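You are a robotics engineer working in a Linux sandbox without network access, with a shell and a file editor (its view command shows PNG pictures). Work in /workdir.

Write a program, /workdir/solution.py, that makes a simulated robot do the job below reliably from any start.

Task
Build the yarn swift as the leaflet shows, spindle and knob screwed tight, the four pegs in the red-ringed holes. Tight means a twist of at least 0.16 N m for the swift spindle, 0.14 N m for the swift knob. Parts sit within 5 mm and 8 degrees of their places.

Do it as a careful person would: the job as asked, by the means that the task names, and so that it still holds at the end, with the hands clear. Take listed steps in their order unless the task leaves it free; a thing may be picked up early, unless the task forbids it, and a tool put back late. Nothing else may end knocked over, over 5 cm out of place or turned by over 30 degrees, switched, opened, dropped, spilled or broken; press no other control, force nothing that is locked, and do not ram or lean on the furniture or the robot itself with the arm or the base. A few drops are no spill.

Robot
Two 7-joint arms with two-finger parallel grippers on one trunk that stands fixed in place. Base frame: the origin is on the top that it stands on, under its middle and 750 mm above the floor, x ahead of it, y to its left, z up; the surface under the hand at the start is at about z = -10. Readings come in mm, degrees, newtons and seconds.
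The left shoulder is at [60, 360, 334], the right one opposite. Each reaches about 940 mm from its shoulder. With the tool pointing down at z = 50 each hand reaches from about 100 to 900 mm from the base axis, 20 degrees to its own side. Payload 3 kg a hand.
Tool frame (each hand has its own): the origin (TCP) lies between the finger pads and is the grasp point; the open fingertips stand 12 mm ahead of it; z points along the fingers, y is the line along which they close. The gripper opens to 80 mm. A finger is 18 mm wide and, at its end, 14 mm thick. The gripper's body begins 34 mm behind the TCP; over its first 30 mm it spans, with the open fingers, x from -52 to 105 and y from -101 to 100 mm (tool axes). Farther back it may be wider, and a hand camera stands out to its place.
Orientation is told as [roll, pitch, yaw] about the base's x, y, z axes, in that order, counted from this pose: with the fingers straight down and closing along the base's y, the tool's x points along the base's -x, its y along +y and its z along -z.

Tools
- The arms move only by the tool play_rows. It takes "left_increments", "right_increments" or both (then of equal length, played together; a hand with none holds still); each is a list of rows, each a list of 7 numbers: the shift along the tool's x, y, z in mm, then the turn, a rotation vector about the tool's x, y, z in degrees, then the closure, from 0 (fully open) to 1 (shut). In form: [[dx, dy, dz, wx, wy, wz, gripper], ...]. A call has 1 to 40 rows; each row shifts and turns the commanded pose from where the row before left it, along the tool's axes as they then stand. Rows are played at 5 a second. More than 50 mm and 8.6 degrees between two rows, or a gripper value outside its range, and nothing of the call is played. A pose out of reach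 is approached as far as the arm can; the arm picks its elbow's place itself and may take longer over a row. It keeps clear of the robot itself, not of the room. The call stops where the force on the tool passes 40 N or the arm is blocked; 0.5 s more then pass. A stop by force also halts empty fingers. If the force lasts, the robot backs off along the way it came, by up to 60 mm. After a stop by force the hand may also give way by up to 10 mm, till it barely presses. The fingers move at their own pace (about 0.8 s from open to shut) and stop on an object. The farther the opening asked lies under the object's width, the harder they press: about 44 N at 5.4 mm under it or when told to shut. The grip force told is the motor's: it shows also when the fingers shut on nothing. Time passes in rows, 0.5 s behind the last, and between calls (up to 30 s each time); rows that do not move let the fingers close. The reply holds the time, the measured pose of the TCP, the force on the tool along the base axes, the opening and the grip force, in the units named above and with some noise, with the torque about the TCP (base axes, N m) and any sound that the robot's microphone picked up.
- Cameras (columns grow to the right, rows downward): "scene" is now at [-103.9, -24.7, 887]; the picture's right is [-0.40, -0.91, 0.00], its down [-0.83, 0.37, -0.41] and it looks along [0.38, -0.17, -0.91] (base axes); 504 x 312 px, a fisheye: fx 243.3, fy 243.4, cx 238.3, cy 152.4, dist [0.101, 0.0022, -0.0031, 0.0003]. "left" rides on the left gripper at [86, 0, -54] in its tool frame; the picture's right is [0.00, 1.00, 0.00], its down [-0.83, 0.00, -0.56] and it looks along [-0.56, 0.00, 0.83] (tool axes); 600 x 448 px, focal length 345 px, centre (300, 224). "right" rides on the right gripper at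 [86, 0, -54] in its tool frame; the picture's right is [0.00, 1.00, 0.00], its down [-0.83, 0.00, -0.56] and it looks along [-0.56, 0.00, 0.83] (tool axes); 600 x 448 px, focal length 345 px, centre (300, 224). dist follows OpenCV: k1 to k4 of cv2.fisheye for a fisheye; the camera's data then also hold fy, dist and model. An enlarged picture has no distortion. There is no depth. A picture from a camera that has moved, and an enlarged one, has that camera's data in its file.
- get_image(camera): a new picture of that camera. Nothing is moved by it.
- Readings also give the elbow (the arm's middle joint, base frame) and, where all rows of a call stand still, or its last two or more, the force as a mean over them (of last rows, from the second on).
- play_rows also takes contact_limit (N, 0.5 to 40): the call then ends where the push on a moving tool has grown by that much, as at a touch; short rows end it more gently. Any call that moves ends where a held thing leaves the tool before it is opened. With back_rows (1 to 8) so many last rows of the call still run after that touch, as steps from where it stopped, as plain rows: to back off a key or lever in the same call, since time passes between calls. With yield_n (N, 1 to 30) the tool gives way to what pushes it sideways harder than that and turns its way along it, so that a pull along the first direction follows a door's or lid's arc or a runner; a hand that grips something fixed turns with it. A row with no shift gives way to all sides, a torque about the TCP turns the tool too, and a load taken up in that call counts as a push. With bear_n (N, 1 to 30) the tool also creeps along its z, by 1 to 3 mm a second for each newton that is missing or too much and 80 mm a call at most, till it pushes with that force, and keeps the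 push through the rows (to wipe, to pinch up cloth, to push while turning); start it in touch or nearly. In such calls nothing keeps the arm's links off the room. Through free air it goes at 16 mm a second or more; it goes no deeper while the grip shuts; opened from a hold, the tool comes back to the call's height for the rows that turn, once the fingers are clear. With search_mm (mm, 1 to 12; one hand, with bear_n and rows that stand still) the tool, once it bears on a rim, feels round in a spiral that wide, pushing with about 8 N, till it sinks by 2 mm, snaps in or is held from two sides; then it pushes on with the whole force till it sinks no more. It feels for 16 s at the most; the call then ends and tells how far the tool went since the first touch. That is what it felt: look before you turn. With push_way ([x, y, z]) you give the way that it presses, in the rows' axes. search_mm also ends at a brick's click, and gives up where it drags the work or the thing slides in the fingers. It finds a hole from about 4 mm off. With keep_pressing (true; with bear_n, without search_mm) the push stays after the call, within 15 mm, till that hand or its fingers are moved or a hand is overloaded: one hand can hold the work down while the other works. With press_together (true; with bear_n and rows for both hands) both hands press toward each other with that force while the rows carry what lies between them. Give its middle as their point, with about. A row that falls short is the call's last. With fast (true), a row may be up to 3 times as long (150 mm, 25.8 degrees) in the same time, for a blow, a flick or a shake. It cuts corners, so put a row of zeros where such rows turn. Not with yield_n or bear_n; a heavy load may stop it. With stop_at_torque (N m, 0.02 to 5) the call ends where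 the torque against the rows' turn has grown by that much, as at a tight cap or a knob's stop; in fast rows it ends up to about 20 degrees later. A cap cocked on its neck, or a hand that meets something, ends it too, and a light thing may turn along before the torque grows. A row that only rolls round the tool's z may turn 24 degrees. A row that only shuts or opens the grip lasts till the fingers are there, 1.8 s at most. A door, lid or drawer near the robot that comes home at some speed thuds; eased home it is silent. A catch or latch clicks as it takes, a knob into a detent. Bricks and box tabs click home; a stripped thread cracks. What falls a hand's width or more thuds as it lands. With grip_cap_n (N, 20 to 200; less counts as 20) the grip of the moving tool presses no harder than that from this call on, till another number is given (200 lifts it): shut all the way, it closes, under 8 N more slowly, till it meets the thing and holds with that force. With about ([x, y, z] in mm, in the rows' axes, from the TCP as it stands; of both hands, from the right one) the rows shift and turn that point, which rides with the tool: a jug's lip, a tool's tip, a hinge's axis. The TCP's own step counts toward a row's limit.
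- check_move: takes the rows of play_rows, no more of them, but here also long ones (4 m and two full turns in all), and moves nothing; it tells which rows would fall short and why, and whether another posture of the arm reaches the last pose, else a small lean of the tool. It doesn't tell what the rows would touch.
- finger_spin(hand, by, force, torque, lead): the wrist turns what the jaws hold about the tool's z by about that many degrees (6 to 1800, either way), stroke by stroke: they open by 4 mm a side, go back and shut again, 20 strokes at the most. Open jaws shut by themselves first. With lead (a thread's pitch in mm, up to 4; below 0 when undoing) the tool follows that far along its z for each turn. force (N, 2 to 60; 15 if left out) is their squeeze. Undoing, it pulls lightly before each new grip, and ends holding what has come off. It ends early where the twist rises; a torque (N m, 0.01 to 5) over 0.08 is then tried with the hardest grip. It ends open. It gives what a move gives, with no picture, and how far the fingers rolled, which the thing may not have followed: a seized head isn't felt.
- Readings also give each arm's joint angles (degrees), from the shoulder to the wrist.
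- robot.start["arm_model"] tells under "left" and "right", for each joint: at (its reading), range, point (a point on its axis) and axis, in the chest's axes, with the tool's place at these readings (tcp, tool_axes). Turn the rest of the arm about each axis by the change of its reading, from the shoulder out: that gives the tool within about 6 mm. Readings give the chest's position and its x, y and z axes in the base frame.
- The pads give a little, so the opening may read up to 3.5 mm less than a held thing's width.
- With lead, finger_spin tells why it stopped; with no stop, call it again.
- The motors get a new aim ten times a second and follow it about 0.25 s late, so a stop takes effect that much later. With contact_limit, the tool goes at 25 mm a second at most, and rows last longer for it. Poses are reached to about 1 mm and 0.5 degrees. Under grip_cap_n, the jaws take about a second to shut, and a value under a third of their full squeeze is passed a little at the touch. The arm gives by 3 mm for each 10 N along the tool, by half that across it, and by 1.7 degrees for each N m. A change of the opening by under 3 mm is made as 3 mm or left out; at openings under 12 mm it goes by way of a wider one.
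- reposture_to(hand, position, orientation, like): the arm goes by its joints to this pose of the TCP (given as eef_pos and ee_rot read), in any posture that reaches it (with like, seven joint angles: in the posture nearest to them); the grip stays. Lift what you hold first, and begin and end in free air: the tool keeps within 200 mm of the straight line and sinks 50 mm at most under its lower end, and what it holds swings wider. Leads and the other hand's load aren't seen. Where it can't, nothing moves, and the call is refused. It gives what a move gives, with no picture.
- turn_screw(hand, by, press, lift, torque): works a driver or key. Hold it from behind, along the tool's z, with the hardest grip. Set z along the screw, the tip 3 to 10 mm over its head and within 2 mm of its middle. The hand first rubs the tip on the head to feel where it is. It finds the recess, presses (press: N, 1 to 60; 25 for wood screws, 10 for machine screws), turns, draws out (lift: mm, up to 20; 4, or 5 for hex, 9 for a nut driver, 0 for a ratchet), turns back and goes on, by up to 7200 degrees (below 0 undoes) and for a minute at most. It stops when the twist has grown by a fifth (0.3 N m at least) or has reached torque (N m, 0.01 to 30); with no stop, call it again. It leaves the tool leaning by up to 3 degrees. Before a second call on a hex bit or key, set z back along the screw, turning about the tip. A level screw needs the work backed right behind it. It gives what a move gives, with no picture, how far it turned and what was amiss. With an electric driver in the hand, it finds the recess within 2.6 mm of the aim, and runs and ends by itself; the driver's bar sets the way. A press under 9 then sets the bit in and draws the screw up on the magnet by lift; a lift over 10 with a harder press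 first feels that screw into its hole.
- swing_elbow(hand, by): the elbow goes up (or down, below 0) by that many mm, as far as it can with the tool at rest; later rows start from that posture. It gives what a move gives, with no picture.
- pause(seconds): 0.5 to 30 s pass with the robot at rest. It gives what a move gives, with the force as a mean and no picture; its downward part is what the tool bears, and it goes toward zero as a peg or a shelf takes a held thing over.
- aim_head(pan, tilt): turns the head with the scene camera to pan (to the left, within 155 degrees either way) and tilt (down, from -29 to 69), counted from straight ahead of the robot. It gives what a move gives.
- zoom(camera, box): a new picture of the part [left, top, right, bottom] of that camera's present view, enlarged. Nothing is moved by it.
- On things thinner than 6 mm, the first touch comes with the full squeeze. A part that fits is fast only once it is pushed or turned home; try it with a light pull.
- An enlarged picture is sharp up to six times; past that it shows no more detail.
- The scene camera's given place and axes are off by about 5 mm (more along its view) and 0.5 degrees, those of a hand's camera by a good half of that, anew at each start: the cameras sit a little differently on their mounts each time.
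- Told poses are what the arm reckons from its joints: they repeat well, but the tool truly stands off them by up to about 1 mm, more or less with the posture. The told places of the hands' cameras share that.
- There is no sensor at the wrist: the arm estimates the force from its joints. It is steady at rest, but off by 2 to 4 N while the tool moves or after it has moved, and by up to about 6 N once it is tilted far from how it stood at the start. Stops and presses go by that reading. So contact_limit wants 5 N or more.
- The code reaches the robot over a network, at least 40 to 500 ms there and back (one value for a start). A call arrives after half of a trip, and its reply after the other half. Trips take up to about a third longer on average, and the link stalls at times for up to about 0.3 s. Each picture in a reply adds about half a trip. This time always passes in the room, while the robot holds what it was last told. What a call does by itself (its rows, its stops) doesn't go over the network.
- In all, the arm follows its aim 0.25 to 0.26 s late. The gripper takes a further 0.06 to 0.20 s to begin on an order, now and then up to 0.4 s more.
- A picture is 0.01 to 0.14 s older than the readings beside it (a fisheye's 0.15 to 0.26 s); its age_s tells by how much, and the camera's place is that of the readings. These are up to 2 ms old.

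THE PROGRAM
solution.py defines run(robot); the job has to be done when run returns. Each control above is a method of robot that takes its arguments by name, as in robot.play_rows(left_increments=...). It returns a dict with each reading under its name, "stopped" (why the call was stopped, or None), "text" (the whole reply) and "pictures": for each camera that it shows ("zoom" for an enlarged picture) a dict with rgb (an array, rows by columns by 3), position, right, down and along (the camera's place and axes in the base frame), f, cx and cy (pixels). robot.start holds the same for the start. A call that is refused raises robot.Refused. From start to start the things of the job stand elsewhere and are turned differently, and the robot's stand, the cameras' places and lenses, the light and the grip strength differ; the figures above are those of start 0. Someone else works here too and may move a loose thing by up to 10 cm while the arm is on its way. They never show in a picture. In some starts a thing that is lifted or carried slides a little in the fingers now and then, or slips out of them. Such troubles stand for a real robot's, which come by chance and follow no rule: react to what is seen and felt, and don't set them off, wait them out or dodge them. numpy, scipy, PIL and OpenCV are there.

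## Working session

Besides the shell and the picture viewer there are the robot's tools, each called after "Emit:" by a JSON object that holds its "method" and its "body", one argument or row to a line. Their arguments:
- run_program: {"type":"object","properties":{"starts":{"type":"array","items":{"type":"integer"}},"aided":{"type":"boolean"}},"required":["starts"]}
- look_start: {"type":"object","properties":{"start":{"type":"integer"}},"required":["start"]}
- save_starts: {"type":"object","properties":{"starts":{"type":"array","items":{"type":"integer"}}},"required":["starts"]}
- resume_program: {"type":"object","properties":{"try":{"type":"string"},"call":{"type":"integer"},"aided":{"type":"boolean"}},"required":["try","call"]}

Start 0 reads:
time: 0.0
left_eef_pos: [484.8, -19.3, 277.0]
left_ee_rot: [0.0, -0.1, -0.1]
left_wrist_force: [0.0, 0.0, 0.0]
left_torque: [0.0, 0.0, 0.0]
left_finger_gap: 80.1
left_gripper_force: 0.1
left_joint angles: [38.1, 6.9, 3.7, 118.2, -0.6, 54.8, 42.1]
left_elbow: [151.1, 282.0, 637.8]
right_eef_pos: [337.9, -407.6, 293.6]
right_ee_rot: [0.0, 0.0, 0.0]
right_wrist_force: [0.0, 0.0, 0.0]
right_torque: [0.0, 0.0, 0.0]
right_finger_gap: 80.1
right_gripper_force: 0.0
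right_joint angles: [3.6, -50.3, -13.5, 166.2, -11.6, 63.8, 0.1]
right_elbow: [-130.0, -391.0, 598.0]
chest position: [0.0, 0.2, 334.0]
chest axes: [[1.0, 0.0, 0.0], [0.0, 1.0, 0.0], [0.0, 0.0, 1.0]]
head pan, tilt: [-23.8, 65.7]
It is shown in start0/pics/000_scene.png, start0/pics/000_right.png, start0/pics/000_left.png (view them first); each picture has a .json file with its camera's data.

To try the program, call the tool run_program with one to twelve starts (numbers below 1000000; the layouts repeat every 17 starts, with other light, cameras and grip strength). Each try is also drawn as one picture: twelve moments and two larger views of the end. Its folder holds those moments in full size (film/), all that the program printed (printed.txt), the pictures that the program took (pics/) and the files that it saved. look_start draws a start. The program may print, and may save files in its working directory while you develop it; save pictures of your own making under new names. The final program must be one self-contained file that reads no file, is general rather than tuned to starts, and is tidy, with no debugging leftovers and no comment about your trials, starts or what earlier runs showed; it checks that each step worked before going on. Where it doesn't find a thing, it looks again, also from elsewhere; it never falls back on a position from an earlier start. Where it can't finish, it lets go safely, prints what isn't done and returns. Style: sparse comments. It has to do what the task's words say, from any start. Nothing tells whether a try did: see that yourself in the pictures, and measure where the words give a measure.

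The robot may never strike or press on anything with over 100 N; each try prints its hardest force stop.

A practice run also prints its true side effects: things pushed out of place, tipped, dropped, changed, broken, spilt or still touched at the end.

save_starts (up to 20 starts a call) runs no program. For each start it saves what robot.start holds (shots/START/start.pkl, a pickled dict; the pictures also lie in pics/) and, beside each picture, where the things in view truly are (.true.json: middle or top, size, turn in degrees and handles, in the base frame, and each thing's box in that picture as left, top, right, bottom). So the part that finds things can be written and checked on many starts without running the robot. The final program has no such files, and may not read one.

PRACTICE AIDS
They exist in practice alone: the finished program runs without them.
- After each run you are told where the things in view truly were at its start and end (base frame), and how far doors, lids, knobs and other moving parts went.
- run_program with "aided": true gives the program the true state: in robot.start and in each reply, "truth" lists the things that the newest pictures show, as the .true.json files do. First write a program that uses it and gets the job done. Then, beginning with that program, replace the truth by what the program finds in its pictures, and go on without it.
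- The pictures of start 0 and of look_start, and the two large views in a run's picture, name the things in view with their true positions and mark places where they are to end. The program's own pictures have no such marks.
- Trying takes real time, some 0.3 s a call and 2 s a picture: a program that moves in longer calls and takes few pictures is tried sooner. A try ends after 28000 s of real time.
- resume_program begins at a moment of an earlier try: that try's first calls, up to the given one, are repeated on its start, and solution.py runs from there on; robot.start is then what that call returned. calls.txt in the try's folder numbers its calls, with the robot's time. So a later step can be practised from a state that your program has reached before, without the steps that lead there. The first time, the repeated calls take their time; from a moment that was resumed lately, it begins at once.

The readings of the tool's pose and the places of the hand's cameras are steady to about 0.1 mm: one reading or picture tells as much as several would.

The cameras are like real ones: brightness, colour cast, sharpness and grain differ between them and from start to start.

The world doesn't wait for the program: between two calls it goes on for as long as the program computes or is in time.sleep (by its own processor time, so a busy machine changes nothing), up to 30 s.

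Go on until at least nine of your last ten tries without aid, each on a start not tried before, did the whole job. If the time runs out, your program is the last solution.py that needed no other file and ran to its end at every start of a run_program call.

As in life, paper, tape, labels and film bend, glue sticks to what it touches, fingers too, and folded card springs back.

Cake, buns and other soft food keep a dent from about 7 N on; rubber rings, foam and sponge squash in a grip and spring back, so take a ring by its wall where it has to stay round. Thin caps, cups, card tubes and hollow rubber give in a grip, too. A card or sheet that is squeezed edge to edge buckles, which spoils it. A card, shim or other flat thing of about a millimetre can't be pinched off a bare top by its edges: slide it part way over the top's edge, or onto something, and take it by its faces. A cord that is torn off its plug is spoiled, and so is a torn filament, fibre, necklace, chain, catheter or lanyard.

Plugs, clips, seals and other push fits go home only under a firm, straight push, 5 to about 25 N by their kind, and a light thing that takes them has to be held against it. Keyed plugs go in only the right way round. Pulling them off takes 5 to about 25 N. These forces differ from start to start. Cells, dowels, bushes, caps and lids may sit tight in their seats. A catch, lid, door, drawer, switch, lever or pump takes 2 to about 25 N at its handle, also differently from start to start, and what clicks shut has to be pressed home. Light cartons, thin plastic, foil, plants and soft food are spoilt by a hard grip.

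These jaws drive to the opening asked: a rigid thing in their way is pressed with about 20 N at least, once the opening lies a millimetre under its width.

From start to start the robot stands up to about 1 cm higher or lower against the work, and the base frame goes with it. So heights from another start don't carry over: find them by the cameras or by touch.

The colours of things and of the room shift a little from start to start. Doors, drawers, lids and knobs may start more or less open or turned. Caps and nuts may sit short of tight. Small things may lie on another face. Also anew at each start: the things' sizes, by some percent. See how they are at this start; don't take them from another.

```bash
cd /workdir; ls -laR . | head -50; cat start0/pics/*.json; nproc; free -g; python3 -c "import cv2, numpy, scipy; print(cv2.__version__, numpy.__version__, scipy.__version__)"
```

```text
.:
total 16
drwxr-xr-x  4 agent agent 4096 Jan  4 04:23 .
drwxr-xr-x 22 root  root  4096 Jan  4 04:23 ..
drwxr-xr-x  2 agent agent 4096 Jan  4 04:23 pics
drwxr-xr-x  3 agent agent 4096 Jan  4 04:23 start0

./pics:
total 8
drwxr-xr-x 2 agent agent 4096 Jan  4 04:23 .
drwxr-xr-x 4 agent agent 4096 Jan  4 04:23 ..

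./start0:
total 12
drwxr-xr-x 3 agent agent 4096 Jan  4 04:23 .
drwxr-xr-x 4 agent agent 4096 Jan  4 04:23 ..
drwxr-xr-x 2 agent agent 4096 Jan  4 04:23 pics

./start0/pics:
total 988
drwxr-xr-x 2 agent agent   4096 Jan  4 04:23 .
drwxr-xr-x 3 agent agent   4096 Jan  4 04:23 ..
-rw-r--r-- 1 agent agent    192 Jan  1  1970 000_left.json
-rw-r--r-- 1 agent agent 350634 Jan  1  1970 000_left.png
-rw-r--r-- 1 agent agent    193 Jan  1  1970 000_right.json
-rw-r--r-- 1 agent agent 392949 Jan  1  1970 000_right.png
-rw-r--r-- 1 agent agent    272 Jan  1  1970 000_scene.json
-rw-r--r-- 1 agent agent 244862 Jan  1  1970 000_scene.png
{"position": [399.2, -19.1, 332.1], "right": [0.0015, 1.0, 0.0017], "down": [0.8267, -0.0022, 0.5625], "along": [0.5625, 0.0005, -0.8267], "f": 344.6, "cx": 300.0, "cy": 224.0, "age_s": 0.046}{"position": [252.2, -408.3, 348.0], "right": [0.0006, 1.0, 0.0014], "down": [0.8276, -0.0012, 0.5612], "along": [0.5612, 0.0009, -0.8276], "f": 344.6, "cx": 300.0, "cy": 224.0, "age_s": 0.032}{"position": [-103.9, -24.7, 887.0], "right": [-0.4039, -0.9148, 0.0], "down": [-0.8338, 0.3682, -0.4115], "along": [0.3764, -0.1662, -0.9114], "f": 243.3, "cx": 238.3, "cy": 152.4, "fy": 243.4, "dist": [0.101, 0.0022, -0.0031, 0.0003], "model": "fisheye", "age_s": 0.208}2
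               total        used        free      shared  buff/cache   available
Mem:               3           0           3           0           0           3
Swap:              0           0           0
4.12.0 2.3.5 1.16.1
```

View /workdir/start0/pics/000_scene.png

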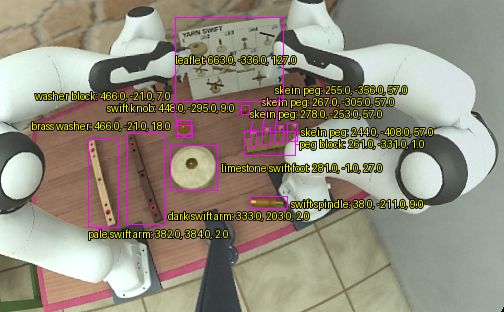

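View /workdir/start0/pics/000_right.png

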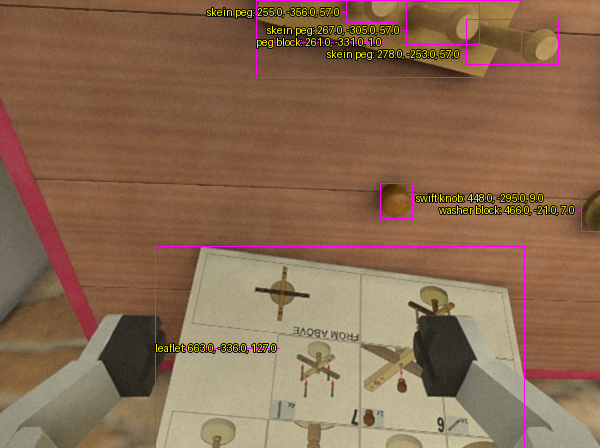

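View /workdir/start0/pics/000_left.png

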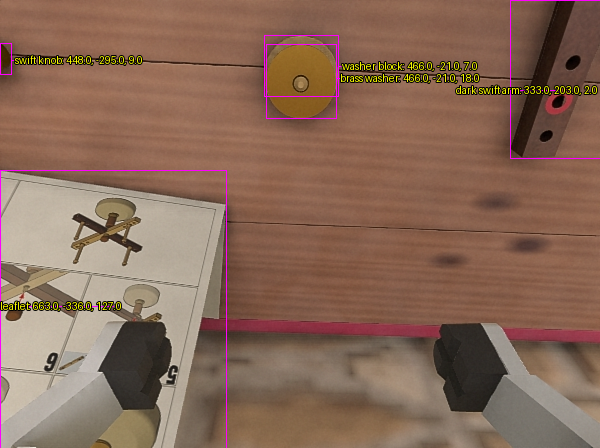

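Emit:
{"method": "save_starts", "body": {
  "starts": [0,1,2,3,4,5,6,7,8,9,10,11,12,13,14,15,16]
}}

```text
shots/0: start.pkl, pics/000_scene.true.json, pics/000_right.true.json, pics/000_left.true.json
shots/1: start.pkl, pics/000_scene.true.json, pics/000_right.true.json, pics/000_left.true.json
shots/2: start.pkl, pics/000_scene.true.json, pics/000_right.true.json, pics/000_left.true.json
shots/3: start.pkl, pics/000_scene.true.json, pics/000_right.true.json, pics/000_left.true.json
shots/4: start.pkl, pics/000_scene.true.json, pics/000_right.true.json, pics/000_left.true.json
shots/5: start.pkl, pics/000_scene.true.json, pics/000_right.true.json, pics/000_left.true.json
shots/6: start.pkl, pics/000_scene.true.json, pics/000_right.true.json, pics/000_left.true.json
shots/7: start.pkl, pics/000_scene.true.json, pics/000_right.true.json, pics/000_left.true.json
shots/8: start.pkl, pics/000_scene.true.json, pics/000_right.true.json, pics/000_left.true.json
shots/9: start.pkl, pics/000_scene.true.json, pics/000_right.true.json, pics/000_left.true.json
shots/10: start.pkl, pics/000_scene.true.json, pics/000_right.true.json, pics/000_left.true.json
shots/11: start.pkl, pics/000_scene.true.json, pics/000_right.true.json, pics/000_left.true.json
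shots/12: start.pkl, pics/000_scene.true.json, pics/000_right.true.json, pics/000_left.true.json
shots/13: start.pkl, pics/000_scene.true.json, pics/000_right.true.json, pics/000_left.true.json
shots/14: start.pkl, pics/000_scene.true.json, pics/000_right.true.json, pics/000_left.true.json
shots/15: start.pkl, pics/000_scene.true.json, pics/000_right.true.json, pics/000_left.true.json
shots/16: start.pkl, pics/000_scene.true.json, pics/000_right.true.json, pics/000_left.true.json
```

```bash
cd /workdir; ls -R shots | head -40; cat shots/0/pics/*scene.true.json; python3 -c "
import pickle
d=pickle.load(open('shots/0/start.pkl','rb'))
for k,v in d.items():
    if k=='pictures':
        for c,p in v.items(): print(c,{a:(b if a!='rgb' else b.shape) for a,b in p.items()})
    else: print(k,repr(v))
"
```

```text
shots:
0
1
10
11
12
13
14
15
16
2
3
4
5
6
7
8
9

shots/0:
pics
start.pkl

shots/0/pics:
000_left.json
000_left.png
000_left.true.json
000_right.json
000_right.png
000_right.true.json
000_scene.json
000_scene.png
000_scene.true.json

shots/1:
pics
start.pkl

shots/1/pics:
000_left.json
{"time_s": 0.0, "things": [{"name": "limestone swift foot", "centre": [281.0, -1.0, 27.0], "size": [180.0, 180.0, 74.0], "yaw": 4.0, "tilt": 0, "foot_top_z": [-10.0, 64.0], "box": [170, 145, 217, 190]}, {"name": "brass washer", "centre": [466.0, -21.0, 18.0], "size": [59.0, 59.0, 4.0], "yaw": -75.0, "tilt": 0, "foot_top_z": [16.0, 20.0], "box": [177, 120, 191, 134]}, {"name": "dark swift arm", "centre": [333.0, 203.0, 2.0], "size": [403.0, 32.0, 23.0], "yaw": 3.0, "tilt": 0, "foot_top_z": [-10.0, 14.0], "box": [127, 133, 164, 224]}, {"name": "pale swift arm", "centre": [382.0, 384.0, 2.0], "size": [403.0, 32.0, 23.0], "yaw": 4.0, "tilt": 0, "foot_top_z": [-10.0, 14.0], "box": [88, 139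, 118, 227]}, {"name": "skein peg", "centre": [278.0, -253.0, 57.0], "size": [20.0, 20.0, 123.0], "yaw": -102.0, "tilt": 0, "foot_top_z": [-4.0, 119.0], "box": [250, 130, 256, 146]}, {"name": "skein peg", "centre": [267.0, -305.0, 57.0], "size": [20.0, 20.0, 123.0], "yaw": -102.0, "tilt": 0, "foot_top_z": [-4.0, 119.0], "box": [262, 127, 270, 144]}, {"name": "skein peg", "centre": [255.0, -356.0, 57.0], "size": [20.0, 20.0, 123.0], "yaw": -102.0, "tilt": 0, "foot_top_z": [-4.0, 119.0], "box": [275, 125, 283, 142]}, {"name": "skein peg", "centre": [244.0, -408.0, 57.0], "size": [20.0, 20.0, 123.0], "yaw": -102.0, "tilt": 0, "foot_top_z": [-4.0, 119.0], "box": [287, 123, 297, 141]}, {"name": "swift spindle", "centre": [38.0, -211.0, 9.0], "size": [38.0, 38.0, 133.0], "yaw": 63.0, "tilt": 90, "foot_top_z": [-10.0, 28.0], "box": [250, 196, 287, 208]}, {"name": "swift knob", "centre": [448.0, -295.0, 9.0], "size": [34.0, 34.0, 38.0], "yaw": 8.0, "tilt": 0, "foot_top_z": [-10.0, 28.0], "box": [241, 105, 249, 114]}, {"name": "washer block", "centre": [466.0, -21.0, 7.0], "size": [68.0, 68.0, 34.0], "yaw": -75.0, "tilt": 0, "foot_top_z": [-10.0, 24.0], "box": [177, 125, 192, 137]}, {"name": "peg block", "centre": [261.0, -331.0, 1.0], "size": [212.0, 64.0, 22.0], "yaw": -102.0, "tilt": 0, "foot_top_z": [-10.0, 13.0], "box": [244, 131, 295, 155]}, {"name": "leaflet", "centre": [663.0, -336.0, 127.0], "size": [433.0, 199.0, 274.0], "yaw": -100.0, "tilt": 0, "foot_top_z": [-10.0, 264.0], "box": [175, 17, 283, 101]}]}stopped None
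text 'time: 0.0\nleft_eef_pos: [484.8, -19.3, 277.0]\nleft_ee_rot: [0.0, -0.1, -0.1]\nleft_wrist_force: [0.0, 0.0, 0.0]\nleft_torque: [0.0, 0.0, 0.0]\nleft_finger_gap: 80.1\nleft_gripper_force: 0.1\nleft_joint angles: [38.1, 6.9, 3.7, 118.2, -0.6, 54.8, 42.1]\nleft_elbow: [151.1, 282.0, 637.8]\nright_eef_pos: [337.9, -407.6, 293.6]\nright_ee_rot: [0.0, 0.0, 0.0]\nright_wrist_force: [0.0, 0.0, 0.0]\nright_torque: [0.0, 0.0, 0.0]\nright_finger_gap: 80.1\nright_gripper_force: 0.0\nright_joint angles: [3.6, -50.3, -13.5, 166.2, -11.6, 63.8, 0.1]\nright_elbow: [-130.0, -391.0, 598.0]\nchest position: [0.0, 0.2, 334.0]\nchest axes: [[1.0, 0.0, 0.0], [0.0, 1.0, 0.0], [0.0, 0.0, 1.0]]\nhead pan, tilt: [-23.8, 65.7]'
time 0.0
left_eef_pos [484.8, -19.3, 277.0]
left_ee_rot [0.0, -0.1, -0.1]
left_wrist_force [0.0, 0.0, 0.0]
left_torque [0.0, 0.0, 0.0]
left_finger_gap 80.1
left_gripper_force 0.1
left_joint angles [38.1, 6.9, 3.7, 118.2, -0.6, 54.8, 42.1]
left_elbow [151.1, 282.0, 637.8]
right_eef_pos [337.9, -407.6, 293.6]
right_ee_rot [0.0, 0.0, 0.0]
right_wrist_force [0.0, 0.0, 0.0]
right_torque [0.0, 0.0, 0.0]
right_finger_gap 80.1
right_gripper_force 0.0
right_joint angles [3.6, -50.3, -13.5, 166.2, -11.6, 63.8, 0.1]
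right_elbow [-130.0, -391.0, 598.0]
chest position [0.0, 0.2, 334.0]
chest axes [[1.0, 0.0, 0.0], [0.0, 1.0, 0.0], [0.0, 0.0, 1.0]]
head pan, tilt [-23.8, 65.7]
scene {'position': array([-103.9,  -24.7,  887. ]), 'right': array([-0.4039, -0.9148,  0.    ]), 'down': array([-0.8338,  0.3682, -0.4115]), 'along': array([ 0.3764, -0.1662, -0.9114]), 'f': 243.3, 'cx': 238.3, 'cy': 152.4, 'fy': 243.4, 'dist': array([ 0.101 ,  0.0022, -0.0031,  0.0003]), 'model': 'fisheye', 'age_s': 0.208, 'rgb': (312, 504, 3)}
right {'position': array([ 252.2, -408.3,  348. ]), 'right': array([6.0e-04, 1.0e+00, 1.4e-03]), 'down': array([ 0.8276, -0.0012,  0.5612]), 'along': array([ 0.5612,  0.0009, -0.8276]), 'f': 344.6, 'cx': 300.0, 'cy': 224.0, 'age_s': 0.032, 'rgb': (448, 600, 3)}
left {'position': array([399.2, -19.1, 332.1]), 'right': array([0.0015, 1.    , 0.0017]), 'down': array([ 0.8267, -0.0022,  0.5625]), 'along': array([ 5.625e-01,  5.000e-04, -8.267e-01]), 'f': 344.6, 'cx': 300.0, 'cy': 224.0, 'age_s': 0.046, 'rgb': (448, 600, 3)}
arm_model {'left': {'at': [38.14, 6.94, 3.71, 118.24, -0.62, 54.82, 42.12], 'range': [[-164.0, 164.0], [-99.0, 99.0], [-164.0, 164.0], [6.0, 174.0], [-164.0, 164.0], [-33.0, 179.0], [-209.0, 119.0]], 'point': [[60.0, 360.0, 0.0], [60.0, 360.0, 0.0], [90.0, 336.4, 313.7], [151.0, 281.7, 303.8], [419.5, 39.8, 150.1], [419.5, 39.8, 150.1], [484.8, -19.2, 43.1]], 'axis': [[0.0, 0.0, -1.0], [0.6176, 0.7865, 0.0], [-0.095, 0.0746, -0.9927], [0.6669, 0.7451, -0.0078], [-0.6061, 0.5486, 0.5759], [0.6716, 0.7409, 0.0011], [-0.0009, -0.0006, 1.0]], 'slides': [False, False, False, False, False, False, False], 'tcp': [484.9, -19.2, -56.9], 'tool_axes': [[-1.0, 0.0012, -0.0009], [0.0012, 1.0, 0.0006], [0.0009, 0.0006, -1.0]]}, 'right': {'at': [3.63, -50.29, -13.54, 166.17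, -11.56, 63.82, 0.08], 'range': [[-164.0, 164.0], [-99.0, 99.0], [-164.0, 164.0], [6.0, 174.0], [-164.0, 164.0], [-33.0, 179.0], [-209.0, 119.0]], 'point': [[60.0, -360.0, 0.0], [60.0, -360.0, 0.0], [-182.6, -375.4, 201.9], [-130.2, -391.4, 263.6], [250.0, -407.6, 166.6], [250.0, -407.6, 166.6], [338.0, -407.5, 59.6]], 'axis': [[0.0, 0.0, 1.0], [-0.0634, 0.998, 0.0], [-0.7677, -0.0488, 0.6389], [0.0876, 0.9797, 0.1801], [0.8972, 0.0009, -0.4415], [-0.0009, 1.0, 0.0002], [-0.0004, 0.0002, -1.0]], 'slides': [False, False, False, False, False, False, False], 'tcp': [337.9, -407.5, -40.4], 'tool_axes': [[-1.0, 0.0005, 0.0004], [0.0005, 1.0, 0.0002], [-0.0004, 0.0002, -1.0]]}}
```

```bash
cd /workdir; python3 -c "
from PIL import Image
ims=[Image.open(f'shots/{i}/pics/000_scene.png') for i in range(17)]
for k in range(2):
    W=Image.new('RGB',(504*3,312*3))
    for j,im in enumerate(ims[k*9:k*9+9]): W.paste(im,((j%3)*504,(j//3)*312))
    W.save(f'/tmp/m{k}.png')
"
python3 -c "
import json,pickle
for i in range(17):
    d=json.load(open(f'shots/{i}/pics/000_scene.true.json'))
    s=pickle.load(open(f'shots/{i}/start.pkl','rb'))
    print('---',i,s['left_eef_pos'],s['right_eef_pos'],s['head pan, tilt'],s['left_ee_rot'],s['right_ee_rot'])
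    for t in d['things']:
        print('  ',t['name'],t['centre'],t['size'],t['yaw'],t['tilt'],t['foot_top_z'])
"
```

```text
--- 0 [484.8, -19.3, 277.0] [337.9, -407.6, 293.6] [-23.8, 65.7] [0.0, -0.1, -0.1] [0.0, 0.0, 0.0]
   limestone swift foot [281.0, -1.0, 27.0] [180.0, 180.0, 74.0] 4.0 0 [-10.0, 64.0]
   brass washer [466.0, -21.0, 18.0] [59.0, 59.0, 4.0] -75.0 0 [16.0, 20.0]
   dark swift arm [333.0, 203.0, 2.0] [403.0, 32.0, 23.0] 3.0 0 [-10.0, 14.0]
   pale swift arm [382.0, 384.0, 2.0] [403.0, 32.0, 23.0] 4.0 0 [-10.0, 14.0]
   skein peg [278.0, -253.0, 57.0] [20.0, 20.0, 123.0] -102.0 0 [-4.0, 119.0]
   skein peg [267.0, -305.0, 57.0] [20.0, 20.0, 123.0] -102.0 0 [-4.0, 119.0]
   skein peg [255.0, -356.0, 57.0] [20.0, 20.0, 123.0] -102.0 0 [-4.0, 119.0]
   skein peg [244.0, -408.0, 57.0] [20.0, 20.0, 123.0] -102.0 0 [-4.0, 119.0]
   swift spindle [38.0, -211.0, 9.0] [38.0, 38.0, 133.0] 63.0 90 [-10.0, 28.0]
   swift knob [448.0, -295.0, 9.0] [34.0, 34.0, 38.0] 8.0 0 [-10.0, 28.0]
   washer block [466.0, -21.0, 7.0] [68.0, 68.0, 34.0] -75.0 0 [-10.0, 24.0]
   peg block [261.0, -331.0, 1.0] [212.0, 64.0, 22.0] -102.0 0 [-10.0, 13.0]
   leaflet [663.0, -336.0, 127.0] [433.0, 199.0, 274.0] -100.0 0 [-10.0, 264.0]
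--- 1 [470.8, 479.4, 293.5] [586.3, 24.6, 287.9] [1.5, 58.6] [0.0, 0.0, -0.1] [0.0, 0.1, 0.0]
   limestone swift foot [408.0, 264.0, 25.0] [158.0, 158.0, 65.0] 91.0 0 [-7.0, 58.0]
   brass washer [413.0, 108.0, 17.0] [52.0, 52.0, 4.0] -70.0 0 [15.0, 19.0]
   dark swift arm [335.0, 427.0, 3.0] [353.0, 28.0, 20.0] 13.0 0 [-7.0, 13.0]
   pale swift arm [185.0, 520.0, 3.0] [353.0, 28.0, 20.0] 0.0 0 [-7.0, 13.0]
   skein peg [141.0, -7.0, 51.0] [17.0, 17.0, 108.0] -86.0 0 [-3.0, 105.0]
   skein peg [145.0, -53.0, 51.0] [17.0, 17.0, 108.0] -86.0 0 [-3.0, 105.0]
   skein peg [148.0, -100.0, 51.0] [17.0, 17.0, 108.0] -86.0 0 [-3.0, 105.0]
   skein peg [152.0, -146.0, 51.0] [17.0, 17.0, 108.0] -86.0 0 [-3.0, 105.0]
   swift spindle [387.0, -139.0, 10.0] [33.0, 33.0, 116.0] 60.0 90 [-7.0, 26.0]
   swift knob [234.0, 188.0, 10.0] [30.0, 30.0, 33.0] 67.0 0 [-7.0, 26.0]
   leaflet [658.0, 146.0, 119.0] [399.0, 183.0, 252.0] -82.0 0 [-7.0, 245.0]
   washer block [413.0, 108.0, 8.0] [59.0, 59.0, 30.0] -70.0 0 [-7.0, 23.0]
--- 2 [542.8, 136.5, 259.3] [439.1, -206.2, 314.6] [-21.9, 68.8] [0.0, 0.0, -0.1] [0.0, 0.0, -0.1]
   limestone swift foot [361.0, 22.0, 30.0] [169.0, 169.0, 69.0] 120.0 0 [-5.0, 65.0]
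   brass washer [178.0, -97.0, 21.0] [56.0, 56.0, 4.0] -131.0 0 [19.0, 23.0]
   dark swift arm [410.0, 174.0, 6.0] [377.0, 30.0, 22.0] -40.0 0 [-5.0, 17.0]
   pale swift arm [429.0, 383.0, 6.0] [377.0, 30.0, 22.0] 169.0 0 [-5.0, 17.0]
   skein peg [69.0, -130.0, 58.0] [18.0, 18.0, 115.0] -136.0 0 [0.0, 116.0]
   skein peg [34.0, -165.0, 58.0] [18.0, 18.0, 115.0] -136.0 0 [0.0, 116.0]
   skein peg [-2.0, -200.0, 58.0] [18.0, 18.0, 115.0] -136.0 0 [0.0, 116.0]
   skein peg [-37.0, -234.0, 58.0] [18.0, 18.0, 115.0] -136.0 0 [0.0, 116.0]
   swift spindle [165.0, 43.0, 13.0] [36.0, 36.0, 124.0] -135.0 90 [-5.0, 31.0]
   swift knob [129.0, -208.0, 13.0] [32.0, 32.0, 36.0] -165.0 0 [-5.0, 31.0]
   leaflet [289.0, -413.0, 136.0] [445.0, 204.0, 281.0] -124.0 0 [-5.0, 277.0]
   washer block [178.0, -97.0, 11.0] [64.0, 64.0, 32.0] -131.0 0 [-5.0, 27.0]
--- 3 [613.8, 259.1, 347.1] [642.8, -267.9, 263.1] [1.1, 68.8] [0.0, 0.1, 0.0] [-0.1, 0.0, 0.2]
   limestone swift foot [357.0, 127.0, 28.0] [158.0, 158.0, 65.0] 87.0 0 [-5.0, 60.0]
   brass washer [272.0, -65.0, 20.0] [52.0, 52.0, 4.0] -77.0 0 [18.0, 22.0]
   dark swift arm [319.0, 285.0, 6.0] [354.0, 28.0, 20.0] -174.0 0 [-5.0, 16.0]
   pale swift arm [368.0, 454.0, 6.0] [354.0, 28.0, 20.0] 175.0 0 [-5.0, 16.0]
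   skein peg [90.0, -72.0, 54.0] [17.0, 17.0, 108.0] -57.0 0 [0.0, 108.0]
   skein peg [116.0, -111.0, 54.0] [17.0, 17.0, 108.0] -57.0 0 [0.0, 108.0]
   skein peg [141.0, -150.0, 54.0] [17.0, 17.0, 108.0] -57.0 0 [0.0, 108.0]
   skein peg [167.0, -189.0, 54.0] [17.0, 17.0, 108.0] -57.0 0 [0.0, 108.0]
   swift spindle [382.0, -141.0, 12.0] [34.0, 34.0, 116.0] -79.0 90 [-5.0, 29.0]
   swift knob [281.0, -147.0, 12.0] [30.0, 30.0, 34.0] 67.0 0 [-5.0, 29.0]
   leaflet [671.0, -177.0, 122.0] [400.0, 183.0, 253.0] -104.0 0 [-5.0, 248.0]
--- 4 [507.2, 409.7, 354.6] [543.5, -100.4, 274.1] [11.5, 47.9] [0.0, 0.0, 0.0] [0.0, 0.0, -0.1]
   limestone swift foot [198.0, 162.0, 32.0] [184.0, 184.0, 75.0] 159.0 0 [-5.0, 70.0]
   brass washer [432.0, 9.0, 23.0] [61.0, 61.0, 4.0] -58.0 0 [21.0, 25.0]
   dark swift arm [354.0, 406.0, 7.0] [412.0, 32.0, 24.0] 173.0 0 [-5.0, 18.0]
   pale swift arm [479.0, 548.0, 7.0] [412.0, 32.0, 24.0] -177.0 0 [-5.0, 18.0]
   skein peg [264.0, -20.0, 63.0] [20.0, 20.0, 126.0] -85.0 0 [0.0, 126.0]
   skein peg [268.0, -74.0, 63.0] [20.0, 20.0, 126.0] -85.0 0 [0.0, 126.0]
   skein peg [273.0, -128.0, 63.0] [20.0, 20.0, 126.0] -85.0 0 [0.0, 126.0]
   skein peg [278.0, -182.0, 63.0] [20.0, 20.0, 126.0] -85.0 0 [0.0, 126.0]
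   swift spindle [405.0, -155.0, 14.0] [39.0, 39.0, 135.0] -107.0 90 [-5.0, 34.0]
   swift knob [188.0, -2.0, 14.0] [35.0, 35.0, 39.0] -47.0 0 [-5.0, 34.0]
   leaflet [688.0, -143.0, 126.0] [417.0, 191.0, 263.0] -78.0 0 [-5.0, 258.0]
   washer block [432.0, 9.0, 12.0] [69.0, 69.0, 35.0] -58.0 0 [-5.0, 29.0]
   peg block [271.0, -101.0, 6.0] [217.0, 65.0, 23.0] -85.0 0 [-5.0, 17.0]
--- 5 [419.9, 490.7, 359.5] [485.0, 12.7, 323.8] [5.5, 44.3] [0.1, -0.1, -0.1] [0.0, 0.0, 0.0]
   limestone swift foot [386.0, 263.0, 30.0] [174.0, 174.0, 72.0] -108.0 0 [-6.0, 66.0]
   brass washer [450.0, 87.0, 21.0] [57.0, 57.0, 4.0] -113.0 0 [19.0, 23.0]
   dark swift arm [333.0, 411.0, 5.0] [390.0, 31.0, 23.0] 5.0 0 [-6.0, 17.0]
   pale swift arm [383.0, 562.0, 5.0] [390.0, 31.0, 23.0] 20.0 0 [-6.0, 17.0]
   skein peg [160.0, 39.0, 59.0] [19.0, 19.0, 119.0] -104.0 0 [-1.0, 118.0]
   skein peg [147.0, -11.0, 59.0] [19.0, 19.0, 119.0] -104.0 0 [-1.0, 118.0]
   skein peg [135.0, -61.0, 59.0] [19.0, 19.0, 119.0] -104.0 0 [-1.0, 118.0]
   skein peg [122.0, -111.0, 59.0] [19.0, 19.0, 119.0] -104.0 0 [-1.0, 118.0]
   swift spindle [438.0, -66.0, 13.0] [37.0, 37.0, 128.0] 91.0 90 [-6.0, 31.0]
   swift knob [241.0, 192.0, 13.0] [33.0, 33.0, 37.0] -5.0 0 [-6.0, 31.0]
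   leaflet [664.0, 66.0, 122.0] [405.0, 186.0, 256.0] -79.0 0 [-6.0, 250.0]
   washer block [450.0, 87.0, 11.0] [66.0, 66.0, 33.0] -113.0 0 [-6.0, 27.0]
--- 6 [558.0, -43.6, 297.4] [389.1, -465.5, 317.0] [-16.6, 68.8] [0.0, 0.0, 0.0] [0.1, -0.1, 0.0]
   limestone swift foot [259.0, -221.0, 28.0] [169.0, 169.0, 69.0] 83.0 0 [-6.0, 63.0]
   brass washer [385.0, -436.0, 20.0] [56.0, 56.0, 4.0] -90.0 0 [18.0, 22.0]
   dark swift arm [359.0, -64.0, 5.0] [377.0, 30.0, 22.0] 8.0 0 [-6.0, 16.0]
   pale swift arm [251.0, 56.0, 5.0] [377.0, 30.0, 22.0] -167.0 0 [-6.0, 16.0]
   skein peg [277.0, -528.0, 56.0] [18.0, 18.0, 115.0] -119.0 0 [-1.0, 114.0]
   skein peg [253.0, -572.0, 56.0] [18.0, 18.0, 115.0] -119.0 0 [-1.0, 114.0]
   skein peg [229.0, -615.0, 56.0] [18.0, 18.0, 115.0] -119.0 0 [-1.0, 114.0]
   swift spindle [453.0, -250.0, 12.0] [36.0, 36.0, 124.0] 175.0 90 [-6.0, 30.0]
   swift knob [448.0, -554.0, 12.0] [32.0, 32.0, 36.0] -109.0 0 [-6.0, 30.0]
   washer block [385.0, -436.0, 10.0] [64.0, 64.0, 32.0] -90.0 0 [-6.0, 26.0]
   peg block [241.0, -593.0, 4.0] [199.0, 60.0, 21.0] -119.0 0 [-6.0, 15.0]
   leaflet [721.0, -360.0, 133.0] [440.0, 202.0, 278.0] -81.0 0 [-6.0, 272.0]
--- 7 [532.6, 171.7, 307.0] [474.1, -279.4, 286.0] [23.7, 68.8] [0.0, 0.0, -0.1] [0.0, 0.0, 0.0]
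   limestone swift foot [171.0, 53.0, 30.0] [179.0, 179.0, 73.0] 6.0 0 [-7.0, 67.0]
   brass washer [440.0, 65.0, 21.0] [59.0, 59.0, 4.0] -124.0 0 [19.0, 23.0]
   dark swift arm [420.0, 254.0, 5.0] [400.0, 32.0, 23.0] -4.0 0 [-7.0, 17.0]
   pale swift arm [405.0, 406.0, 5.0] [400.0, 32.0, 23.0] 22.0 0 [-7.0, 17.0]
   skein peg [214.0, -151.0, 60.0] [20.0, 20.0, 122.0] -96.0 0 [-1.0, 121.0]
   skein peg [208.0, -204.0, 60.0] [20.0, 20.0, 122.0] -96.0 0 [-1.0, 121.0]
   skein peg [202.0, -256.0, 60.0] [20.0, 20.0, 122.0] -96.0 0 [-1.0, 121.0]
   skein peg [196.0, -308.0, 60.0] [20.0, 20.0, 122.0] -96.0 0 [-1.0, 121.0]
   swift spindle [440.0, -122.0, 12.0] [38.0, 38.0, 132.0] -88.0 90 [-7.0, 31.0]
   swift knob [442.0, -262.0, 12.0] [34.0, 34.0, 38.0] -101.0 0 [-7.0, 31.0]
   washer block [440.0, 65.0, 10.0] [67.0, 67.0, 34.0] -124.0 0 [-7.0, 27.0]
   leaflet [626.0, -53.0, 120.0] [401.0, 184.0, 253.0] -81.0 0 [-7.0, 247.0]
   peg block [205.0, -230.0, 4.0] [211.0, 63.0, 22.0] -96.0 0 [-7.0, 15.0]
--- 8 [568.9, 45.4, 254.2] [511.9, -419.9, 276.2] [-14.1, 55.7] [0.0, 0.0, 0.0] [0.0, 0.0, 0.1]
   limestone swift foot [325.0, 18.0, 35.0] [172.0, 172.0, 71.0] -12.0 0 [-1.0, 70.0]
   brass washer [365.0, -145.0, 26.0] [57.0, 57.0, 4.0] -87.0 0 [24.0, 28.0]
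   dark swift arm [374.0, 189.0, 10.0] [385.0, 30.0, 22.0] -7.0 0 [-1.0, 22.0]
   pale swift arm [494.0, 312.0, 10.0] [385.0, 30.0, 22.0] 10.0 0 [-1.0, 22.0]
   skein peg [267.0, -263.0, 63.0] [19.0, 19.0, 118.0] -101.0 0 [4.0, 122.0]
   skein peg [257.0, -313.0, 63.0] [19.0, 19.0, 118.0] -101.0 0 [4.0, 122.0]
   skein peg [248.0, -363.0, 63.0] [19.0, 19.0, 118.0] -101.0 0 [4.0, 122.0]
   skein peg [238.0, -413.0, 63.0] [19.0, 19.0, 118.0] -101.0 0 [4.0, 122.0]
   swift spindle [424.0, -254.0, 18.0] [37.0, 37.0, 127.0] -167.0 90 [-1.0, 36.0]
   swift knob [86.0, -188.0, 18.0] [32.0, 32.0, 37.0] 7.0 0 [-1.0, 36.0]
   leaflet [624.0, -361.0, 136.0] [434.0, 199.0, 274.0] -90.0 0 [-1.0, 273.0]
   washer block [365.0, -145.0, 16.0] [65.0, 65.0, 32.0] -87.0 0 [-1.0, 32.0]
   peg block [253.0, -338.0, 10.0] [203.0, 61.0, 21.0] -101.0 0 [-1.0, 21.0]
--- 9 [575.1, 227.2, 255.6] [495.7, -187.0, 350.9] [30.8, 44.9] [0.0, 0.1, 0.0] [0.0, 0.0, 0.0]
   limestone swift foot [505.0, 81.0, 25.0] [167.0, 167.0, 69.0] 179.0 0 [-10.0, 59.0]
   brass washer [394.0, -140.0, 16.0] [55.0, 55.0, 4.0] -83.0 0 [14.0, 18.0]
   dark swift arm [530.0, 217.0, 1.0] [374.0, 30.0, 22.0] -1.0 0 [-10.0, 12.0]
   pale swift arm [444.0, 388.0, 1.0] [374.0, 30.0, 22.0] 20.0 0 [-10.0, 12.0]
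   skein peg [172.0, -148.0, 52.0] [18.0, 18.0, 114.0] -91.0 0 [-5.0, 109.0]
   skein peg [170.0, -197.0, 52.0] [18.0, 18.0, 114.0] -91.0 0 [-5.0, 109.0]
   skein peg [169.0, -246.0, 52.0] [18.0, 18.0, 114.0] -91.0 0 [-5.0, 109.0]
   skein peg [168.0, -295.0, 52.0] [18.0, 18.0, 114.0] -91.0 0 [-5.0, 109.0]
   swift spindle [245.0, -28.0, 8.0] [35.0, 35.0, 123.0] 0.0 90 [-10.0, 26.0]
   swift knob [231.0, 125.0, 8.0] [32.0, 32.0, 35.0] 145.0 0 [-10.0, 26.0]
   leaflet [629.0, -290.0, 132.0] [448.0, 205.0, 283.0] -87.0 0 [-10.0, 273.0]
   washer block [394.0, -140.0, 6.0] [63.0, 63.0, 32.0] -83.0 0 [-10.0, 22.0]
--- 10 [346.8, 500.4, 284.6] [553.7, 106.1, 315.4] [34.7, 49.0] [0.0, 0.0, 0.0] [0.0, 0.0, 0.0]
   limestone swift foot [225.0, 212.0, 27.0] [172.0, 172.0, 71.0] -93.0 0 [-9.0, 62.0]
   brass washer [485.0, -2.0, 18.0] [57.0, 57.0, 4.0] -95.0 0 [16.0, 20.0]
   dark swift arm [416.0, 453.0, 3.0] [385.0, 30.0, 22.0] -8.0 0 [-9.0, 14.0]
   pale swift arm [446.0, 313.0, 3.0] [385.0, 30.0, 22.0] -6.0 0 [-9.0, 14.0]
   skein peg [169.0, -24.0, 55.0] [19.0, 19.0, 118.0] -95.0 0 [-4.0, 114.0]
   skein peg [165.0, -74.0, 55.0] [19.0, 19.0, 118.0] -95.0 0 [-4.0, 114.0]
   skein peg [161.0, -125.0, 55.0] [19.0, 19.0, 118.0] -95.0 0 [-4.0, 114.0]
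   skein peg [156.0, -175.0, 55.0] [19.0, 19.0, 118.0] -95.0 0 [-4.0, 114.0]
   swift spindle [441.0, 158.0, 10.0] [36.0, 36.0, 127.0] 68.0 90 [-9.0, 28.0]
   swift knob [337.0, -8.0, 10.0] [32.0, 32.0, 36.0] -145.0 0 [-9.0, 28.0]
   washer block [485.0, -2.0, 8.0] [65.0, 65.0, 32.0] -95.0 0 [-9.0, 24.0]
--- 11 [503.9, 440.3, 269.2] [535.5, 19.1, 346.7] [5.4, 68.8] [0.0, 0.0, -0.1] [0.0, 0.0, 0.0]
   limestone swift foot [168.0, 168.0, 33.0] [171.0, 171.0, 70.0] 80.0 0 [-2.0, 68.0]
   brass washer [340.0, 24.0, 24.0] [56.0, 56.0, 4.0] -97.0 0 [22.0, 26.0]
   dark swift arm [334.0, 345.0, 9.0] [383.0, 30.0, 22.0] 0.0 0 [-2.0, 20.0]
   pale swift arm [320.0, 481.0, 9.0] [383.0, 30.0, 22.0] 177.0 0 [-2.0, 20.0]
   skein peg [203.0, 0.0, 61.0] [19.0, 19.0, 117.0] -84.0 0 [3.0, 119.0]
   skein peg [208.0, -50.0, 61.0] [19.0, 19.0, 117.0] -84.0 0 [3.0, 119.0]
   skein peg [213.0, -101.0, 61.0] [19.0, 19.0, 117.0] -84.0 0 [3.0, 119.0]
   skein peg [218.0, -151.0, 61.0] [19.0, 19.0, 117.0] -84.0 0 [3.0, 119.0]
   swift spindle [428.0, 103.0, 16.0] [36.0, 36.0, 126.0] -100.0 90 [-2.0, 34.0]
   swift knob [108.0, -147.0, 16.0] [32.0, 32.0, 36.0] -132.0 0 [-2.0, 34.0]
   leaflet [655.0, -86.0, 141.0] [454.0, 208.0, 287.0] -91.0 0 [-2.0, 284.0]
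   washer block [340.0, 24.0, 14.0] [64.0, 64.0, 32.0] -97.0 0 [-2.0, 30.0]
--- 12 [500.2, 245.4, 309.7] [587.0, -251.2, 268.8] [-26.5, 61.9] [0.0, 0.0, 0.0] [-0.1, 0.1, 0.0]
   limestone swift foot [311.0, 92.0, 28.0] [174.0, 174.0, 71.0] -90.0 0 [-8.0, 63.0]
   brass washer [360.0, -97.0, 18.0] [57.0, 57.0, 4.0] -81.0 0 [16.0, 21.0]
   dark swift arm [322.0, 238.0, 3.0] [389.0, 31.0, 23.0] -6.0 0 [-8.0, 14.0]
   pale swift arm [544.0, 365.0, 3.0] [389.0, 31.0, 23.0] 4.0 0 [-8.0, 14.0]
   skein peg [239.0, -98.0, 56.0] [19.0, 19.0, 119.0] -122.0 0 [-3.0, 116.0]
   skein peg [211.0, -141.0, 56.0] [19.0, 19.0, 119.0] -122.0 0 [-3.0, 116.0]
   skein peg [184.0, -184.0, 56.0] [19.0, 19.0, 119.0] -122.0 0 [-3.0, 116.0]
   skein peg [156.0, -228.0, 56.0] [19.0, 19.0, 119.0] -122.0 0 [-3.0, 116.0]
   swift spindle [464.0, -186.0, 10.0] [37.0, 37.0, 128.0] 93.0 90 [-8.0, 29.0]
   swift knob [539.0, 61.0, 10.0] [33.0, 33.0, 37.0] -107.0 0 [-8.0, 29.0]
   leaflet [740.0, -190.0, 118.0] [400.0, 183.0, 253.0] -91.0 0 [-8.0, 244.0]
   washer block [360.0, -97.0, 8.0] [66.0, 66.0, 33.0] -81.0 0 [-8.0, 25.0]
--- 13 [491.5, 267.8, 272.1] [560.9, -170.3, 267.4] [24.4, 52.8] [0.0, 0.0, 0.0] [0.0, -0.1, 0.0]
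   limestone swift foot [387.0, 166.0, 26.0] [159.0, 159.0, 65.0] -174.0 0 [-7.0, 58.0]
   brass washer [400.0, 4.0, 17.0] [52.0, 52.0, 4.0] -129.0 0 [15.0, 19.0]
   dark swift arm [443.0, 288.0, 3.0] [355.0, 28.0, 21.0] -3.0 0 [-7.0, 14.0]
   pale swift arm [467.0, 454.0, 3.0] [355.0, 28.0, 21.0] 24.0 0 [-7.0, 14.0]
   skein peg [338.0, -193.0, 52.0] [17.0, 17.0, 108.0] -111.0 0 [-2.0, 106.0]
   skein peg [322.0, -237.0, 52.0] [17.0, 17.0, 108.0] -111.0 0 [-2.0, 106.0]
   skein peg [305.0, -280.0, 52.0] [17.0, 17.0, 108.0] -111.0 0 [-2.0, 106.0]
   skein peg [289.0, -324.0, 52.0] [17.0, 17.0, 108.0] -111.0 0 [-2.0, 106.0]
   swift spindle [239.0, 91.0, 10.0] [34.0, 34.0, 117.0] -132.0 90 [-7.0, 27.0]
   swift knob [291.0, -112.0, 10.0] [30.0, 30.0, 34.0] -115.0 0 [-7.0, 27.0]
   leaflet [571.0, -220.0, 136.0] [453.0, 208.0, 286.0] -90.0 0 [-7.0, 279.0]
   washer block [400.0, 4.0, 8.0] [60.0, 60.0, 30.0] -129.0 0 [-7.0, 23.0]
   peg block [314.0, -259.0, 3.0] [187.0, 56.0, 20.0] -111.0 0 [-7.0, 13.0]
--- 14 [484.8, -17.4, 308.1] [386.3, -491.8, 284.3] [-25.5, 62.3] [0.0, 0.1, 0.1] [0.0, 0.0, 0.0]
   limestone swift foot [408.0, -63.0, 34.0] [173.0, 173.0, 71.0] -21.0 0 [-1.0, 70.0]
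   brass washer [364.0, -263.0, 25.0] [57.0, 57.0, 4.0] -89.0 0 [23.0, 27.0]
   dark swift arm [358.0, 92.0, 10.0] [387.0, 31.0, 22.0] 4.0 0 [-1.0, 21.0]
   pale swift arm [194.0, 163.0, 10.0] [387.0, 31.0, 22.0] 179.0 0 [-1.0, 21.0]
   skein peg [205.0, -288.0, 63.0] [19.0, 19.0, 118.0] -68.0 0 [4.0, 122.0]
   skein peg [224.0, -336.0, 63.0] [19.0, 19.0, 118.0] -68.0 0 [4.0, 122.0]
   swift spindle [470.0, -256.0, 17.0] [37.0, 37.0, 127.0] -135.0 90 [-1.0, 35.0]
   swift knob [122.0, -64.0, 17.0] [33.0, 33.0, 37.0] -157.0 0 [-1.0, 35.0]
   peg block [233.0, -359.0, 9.0] [204.0, 61.0, 21.0] -68.0 0 [-1.0, 20.0]
   leaflet [668.0, -418.0, 141.0] [451.0, 207.0, 285.0] -89.0 0 [-1.0, 283.0]
   washer block [364.0, -263.0, 15.0] [65.0, 65.0, 33.0] -89.0 0 [-1.0, 31.0]
--- 15 [510.4, 422.2, 311.9] [567.5, -68.5, 265.1] [19.4, 55.5] [0.0, 0.0, 0.0] [0.0, 0.0, 0.1]
   limestone swift foot [357.0, 243.0, 35.0] [175.0, 175.0, 72.0] 98.0 0 [-1.0, 71.0]
   brass washer [350.0, 65.0, 26.0] [58.0, 58.0, 4.0] -93.0 0 [24.0, 28.0]
   dark swift arm [373.0, 382.0, 11.0] [392.0, 31.0, 23.0] 5.0 0 [-1.0, 22.0]
   pale swift arm [295.0, 516.0, 11.0] [392.0, 31.0, 23.0] -179.0 0 [-1.0, 22.0]
   skein peg [147.0, -7.0, 64.0] [19.0, 19.0, 120.0] -79.0 0 [4.0, 124.0]
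   skein peg [157.0, -58.0, 64.0] [19.0, 19.0, 120.0] -79.0 0 [4.0, 124.0]
   skein peg [167.0, -108.0, 64.0] [19.0, 19.0, 120.0] -79.0 0 [4.0, 124.0]
   skein peg [176.0, -159.0, 64.0] [19.0, 19.0, 120.0] -79.0 0 [4.0, 124.0]
   swift spindle [361.0, -59.0, 18.0] [37.0, 37.0, 129.0] -107.0 90 [-1.0, 36.0]
   swift knob [196.0, 253.0, 18.0] [33.0, 33.0, 37.0] 179.0 0 [-1.0, 36.0]
   leaflet [621.0, -176.0, 126.0] [401.0, 184.0, 253.0] -72.0 0 [-1.0, 253.0]
   washer block [350.0, 65.0, 16.0] [66.0, 66.0, 33.0] -93.0 0 [-1.0, 32.0]
--- 16 [598.9, 312.4, 305.5] [511.6, -227.9, 272.4] [27.6, 59.7] [0.0, 0.0, 0.0] [-0.1, 0.0, 0.0]
   limestone swift foot [351.0, 133.0, 32.0] [169.0, 169.0, 69.0] 8.0 0 [-2.0, 67.0]
   brass washer [272.0, -21.0, 24.0] [56.0, 56.0, 4.0] -96.0 0 [22.0, 26.0]
   dark swift arm [367.0, 294.0, 9.0] [377.0, 30.0, 22.0] -179.0 0 [-2.0, 20.0]
   pale swift arm [455.0, 378.0, 9.0] [377.0, 30.0, 22.0] -11.0 0 [-2.0, 20.0]
   skein peg [264.0, -152.0, 60.0] [18.0, 18.0, 115.0] -66.0 0 [3.0, 118.0]
   skein peg [284.0, -197.0, 60.0] [18.0, 18.0, 115.0] -66.0 0 [3.0, 118.0]
   skein peg [304.0, -243.0, 60.0] [18.0, 18.0, 115.0] -66.0 0 [3.0, 118.0]
   skein peg [324.0, -288.0, 60.0] [18.0, 18.0, 115.0] -66.0 0 [3.0, 118.0]
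   swift spindle [497.0, -72.0, 16.0] [36.0, 36.0, 124.0] -52.0 90 [-2.0, 34.0]
   swift knob [500.0, 80.0, 16.0] [32.0, 32.0, 36.0] 65.0 0 [-2.0, 34.0]
   leaflet [705.0, -119.0, 134.0] [430.0, 197.0, 271.0] -102.0 0 [-2.0, 269.0]
   peg block [294.0, -220.0, 8.0] [199.0, 60.0, 21.0] -66.0 0 [-2.0, 19.0]
   washer block [272.0, -21.0, 14.0] [64.0, 64.0, 32.0] -96.0 0 [-2.0, 30.0]
```

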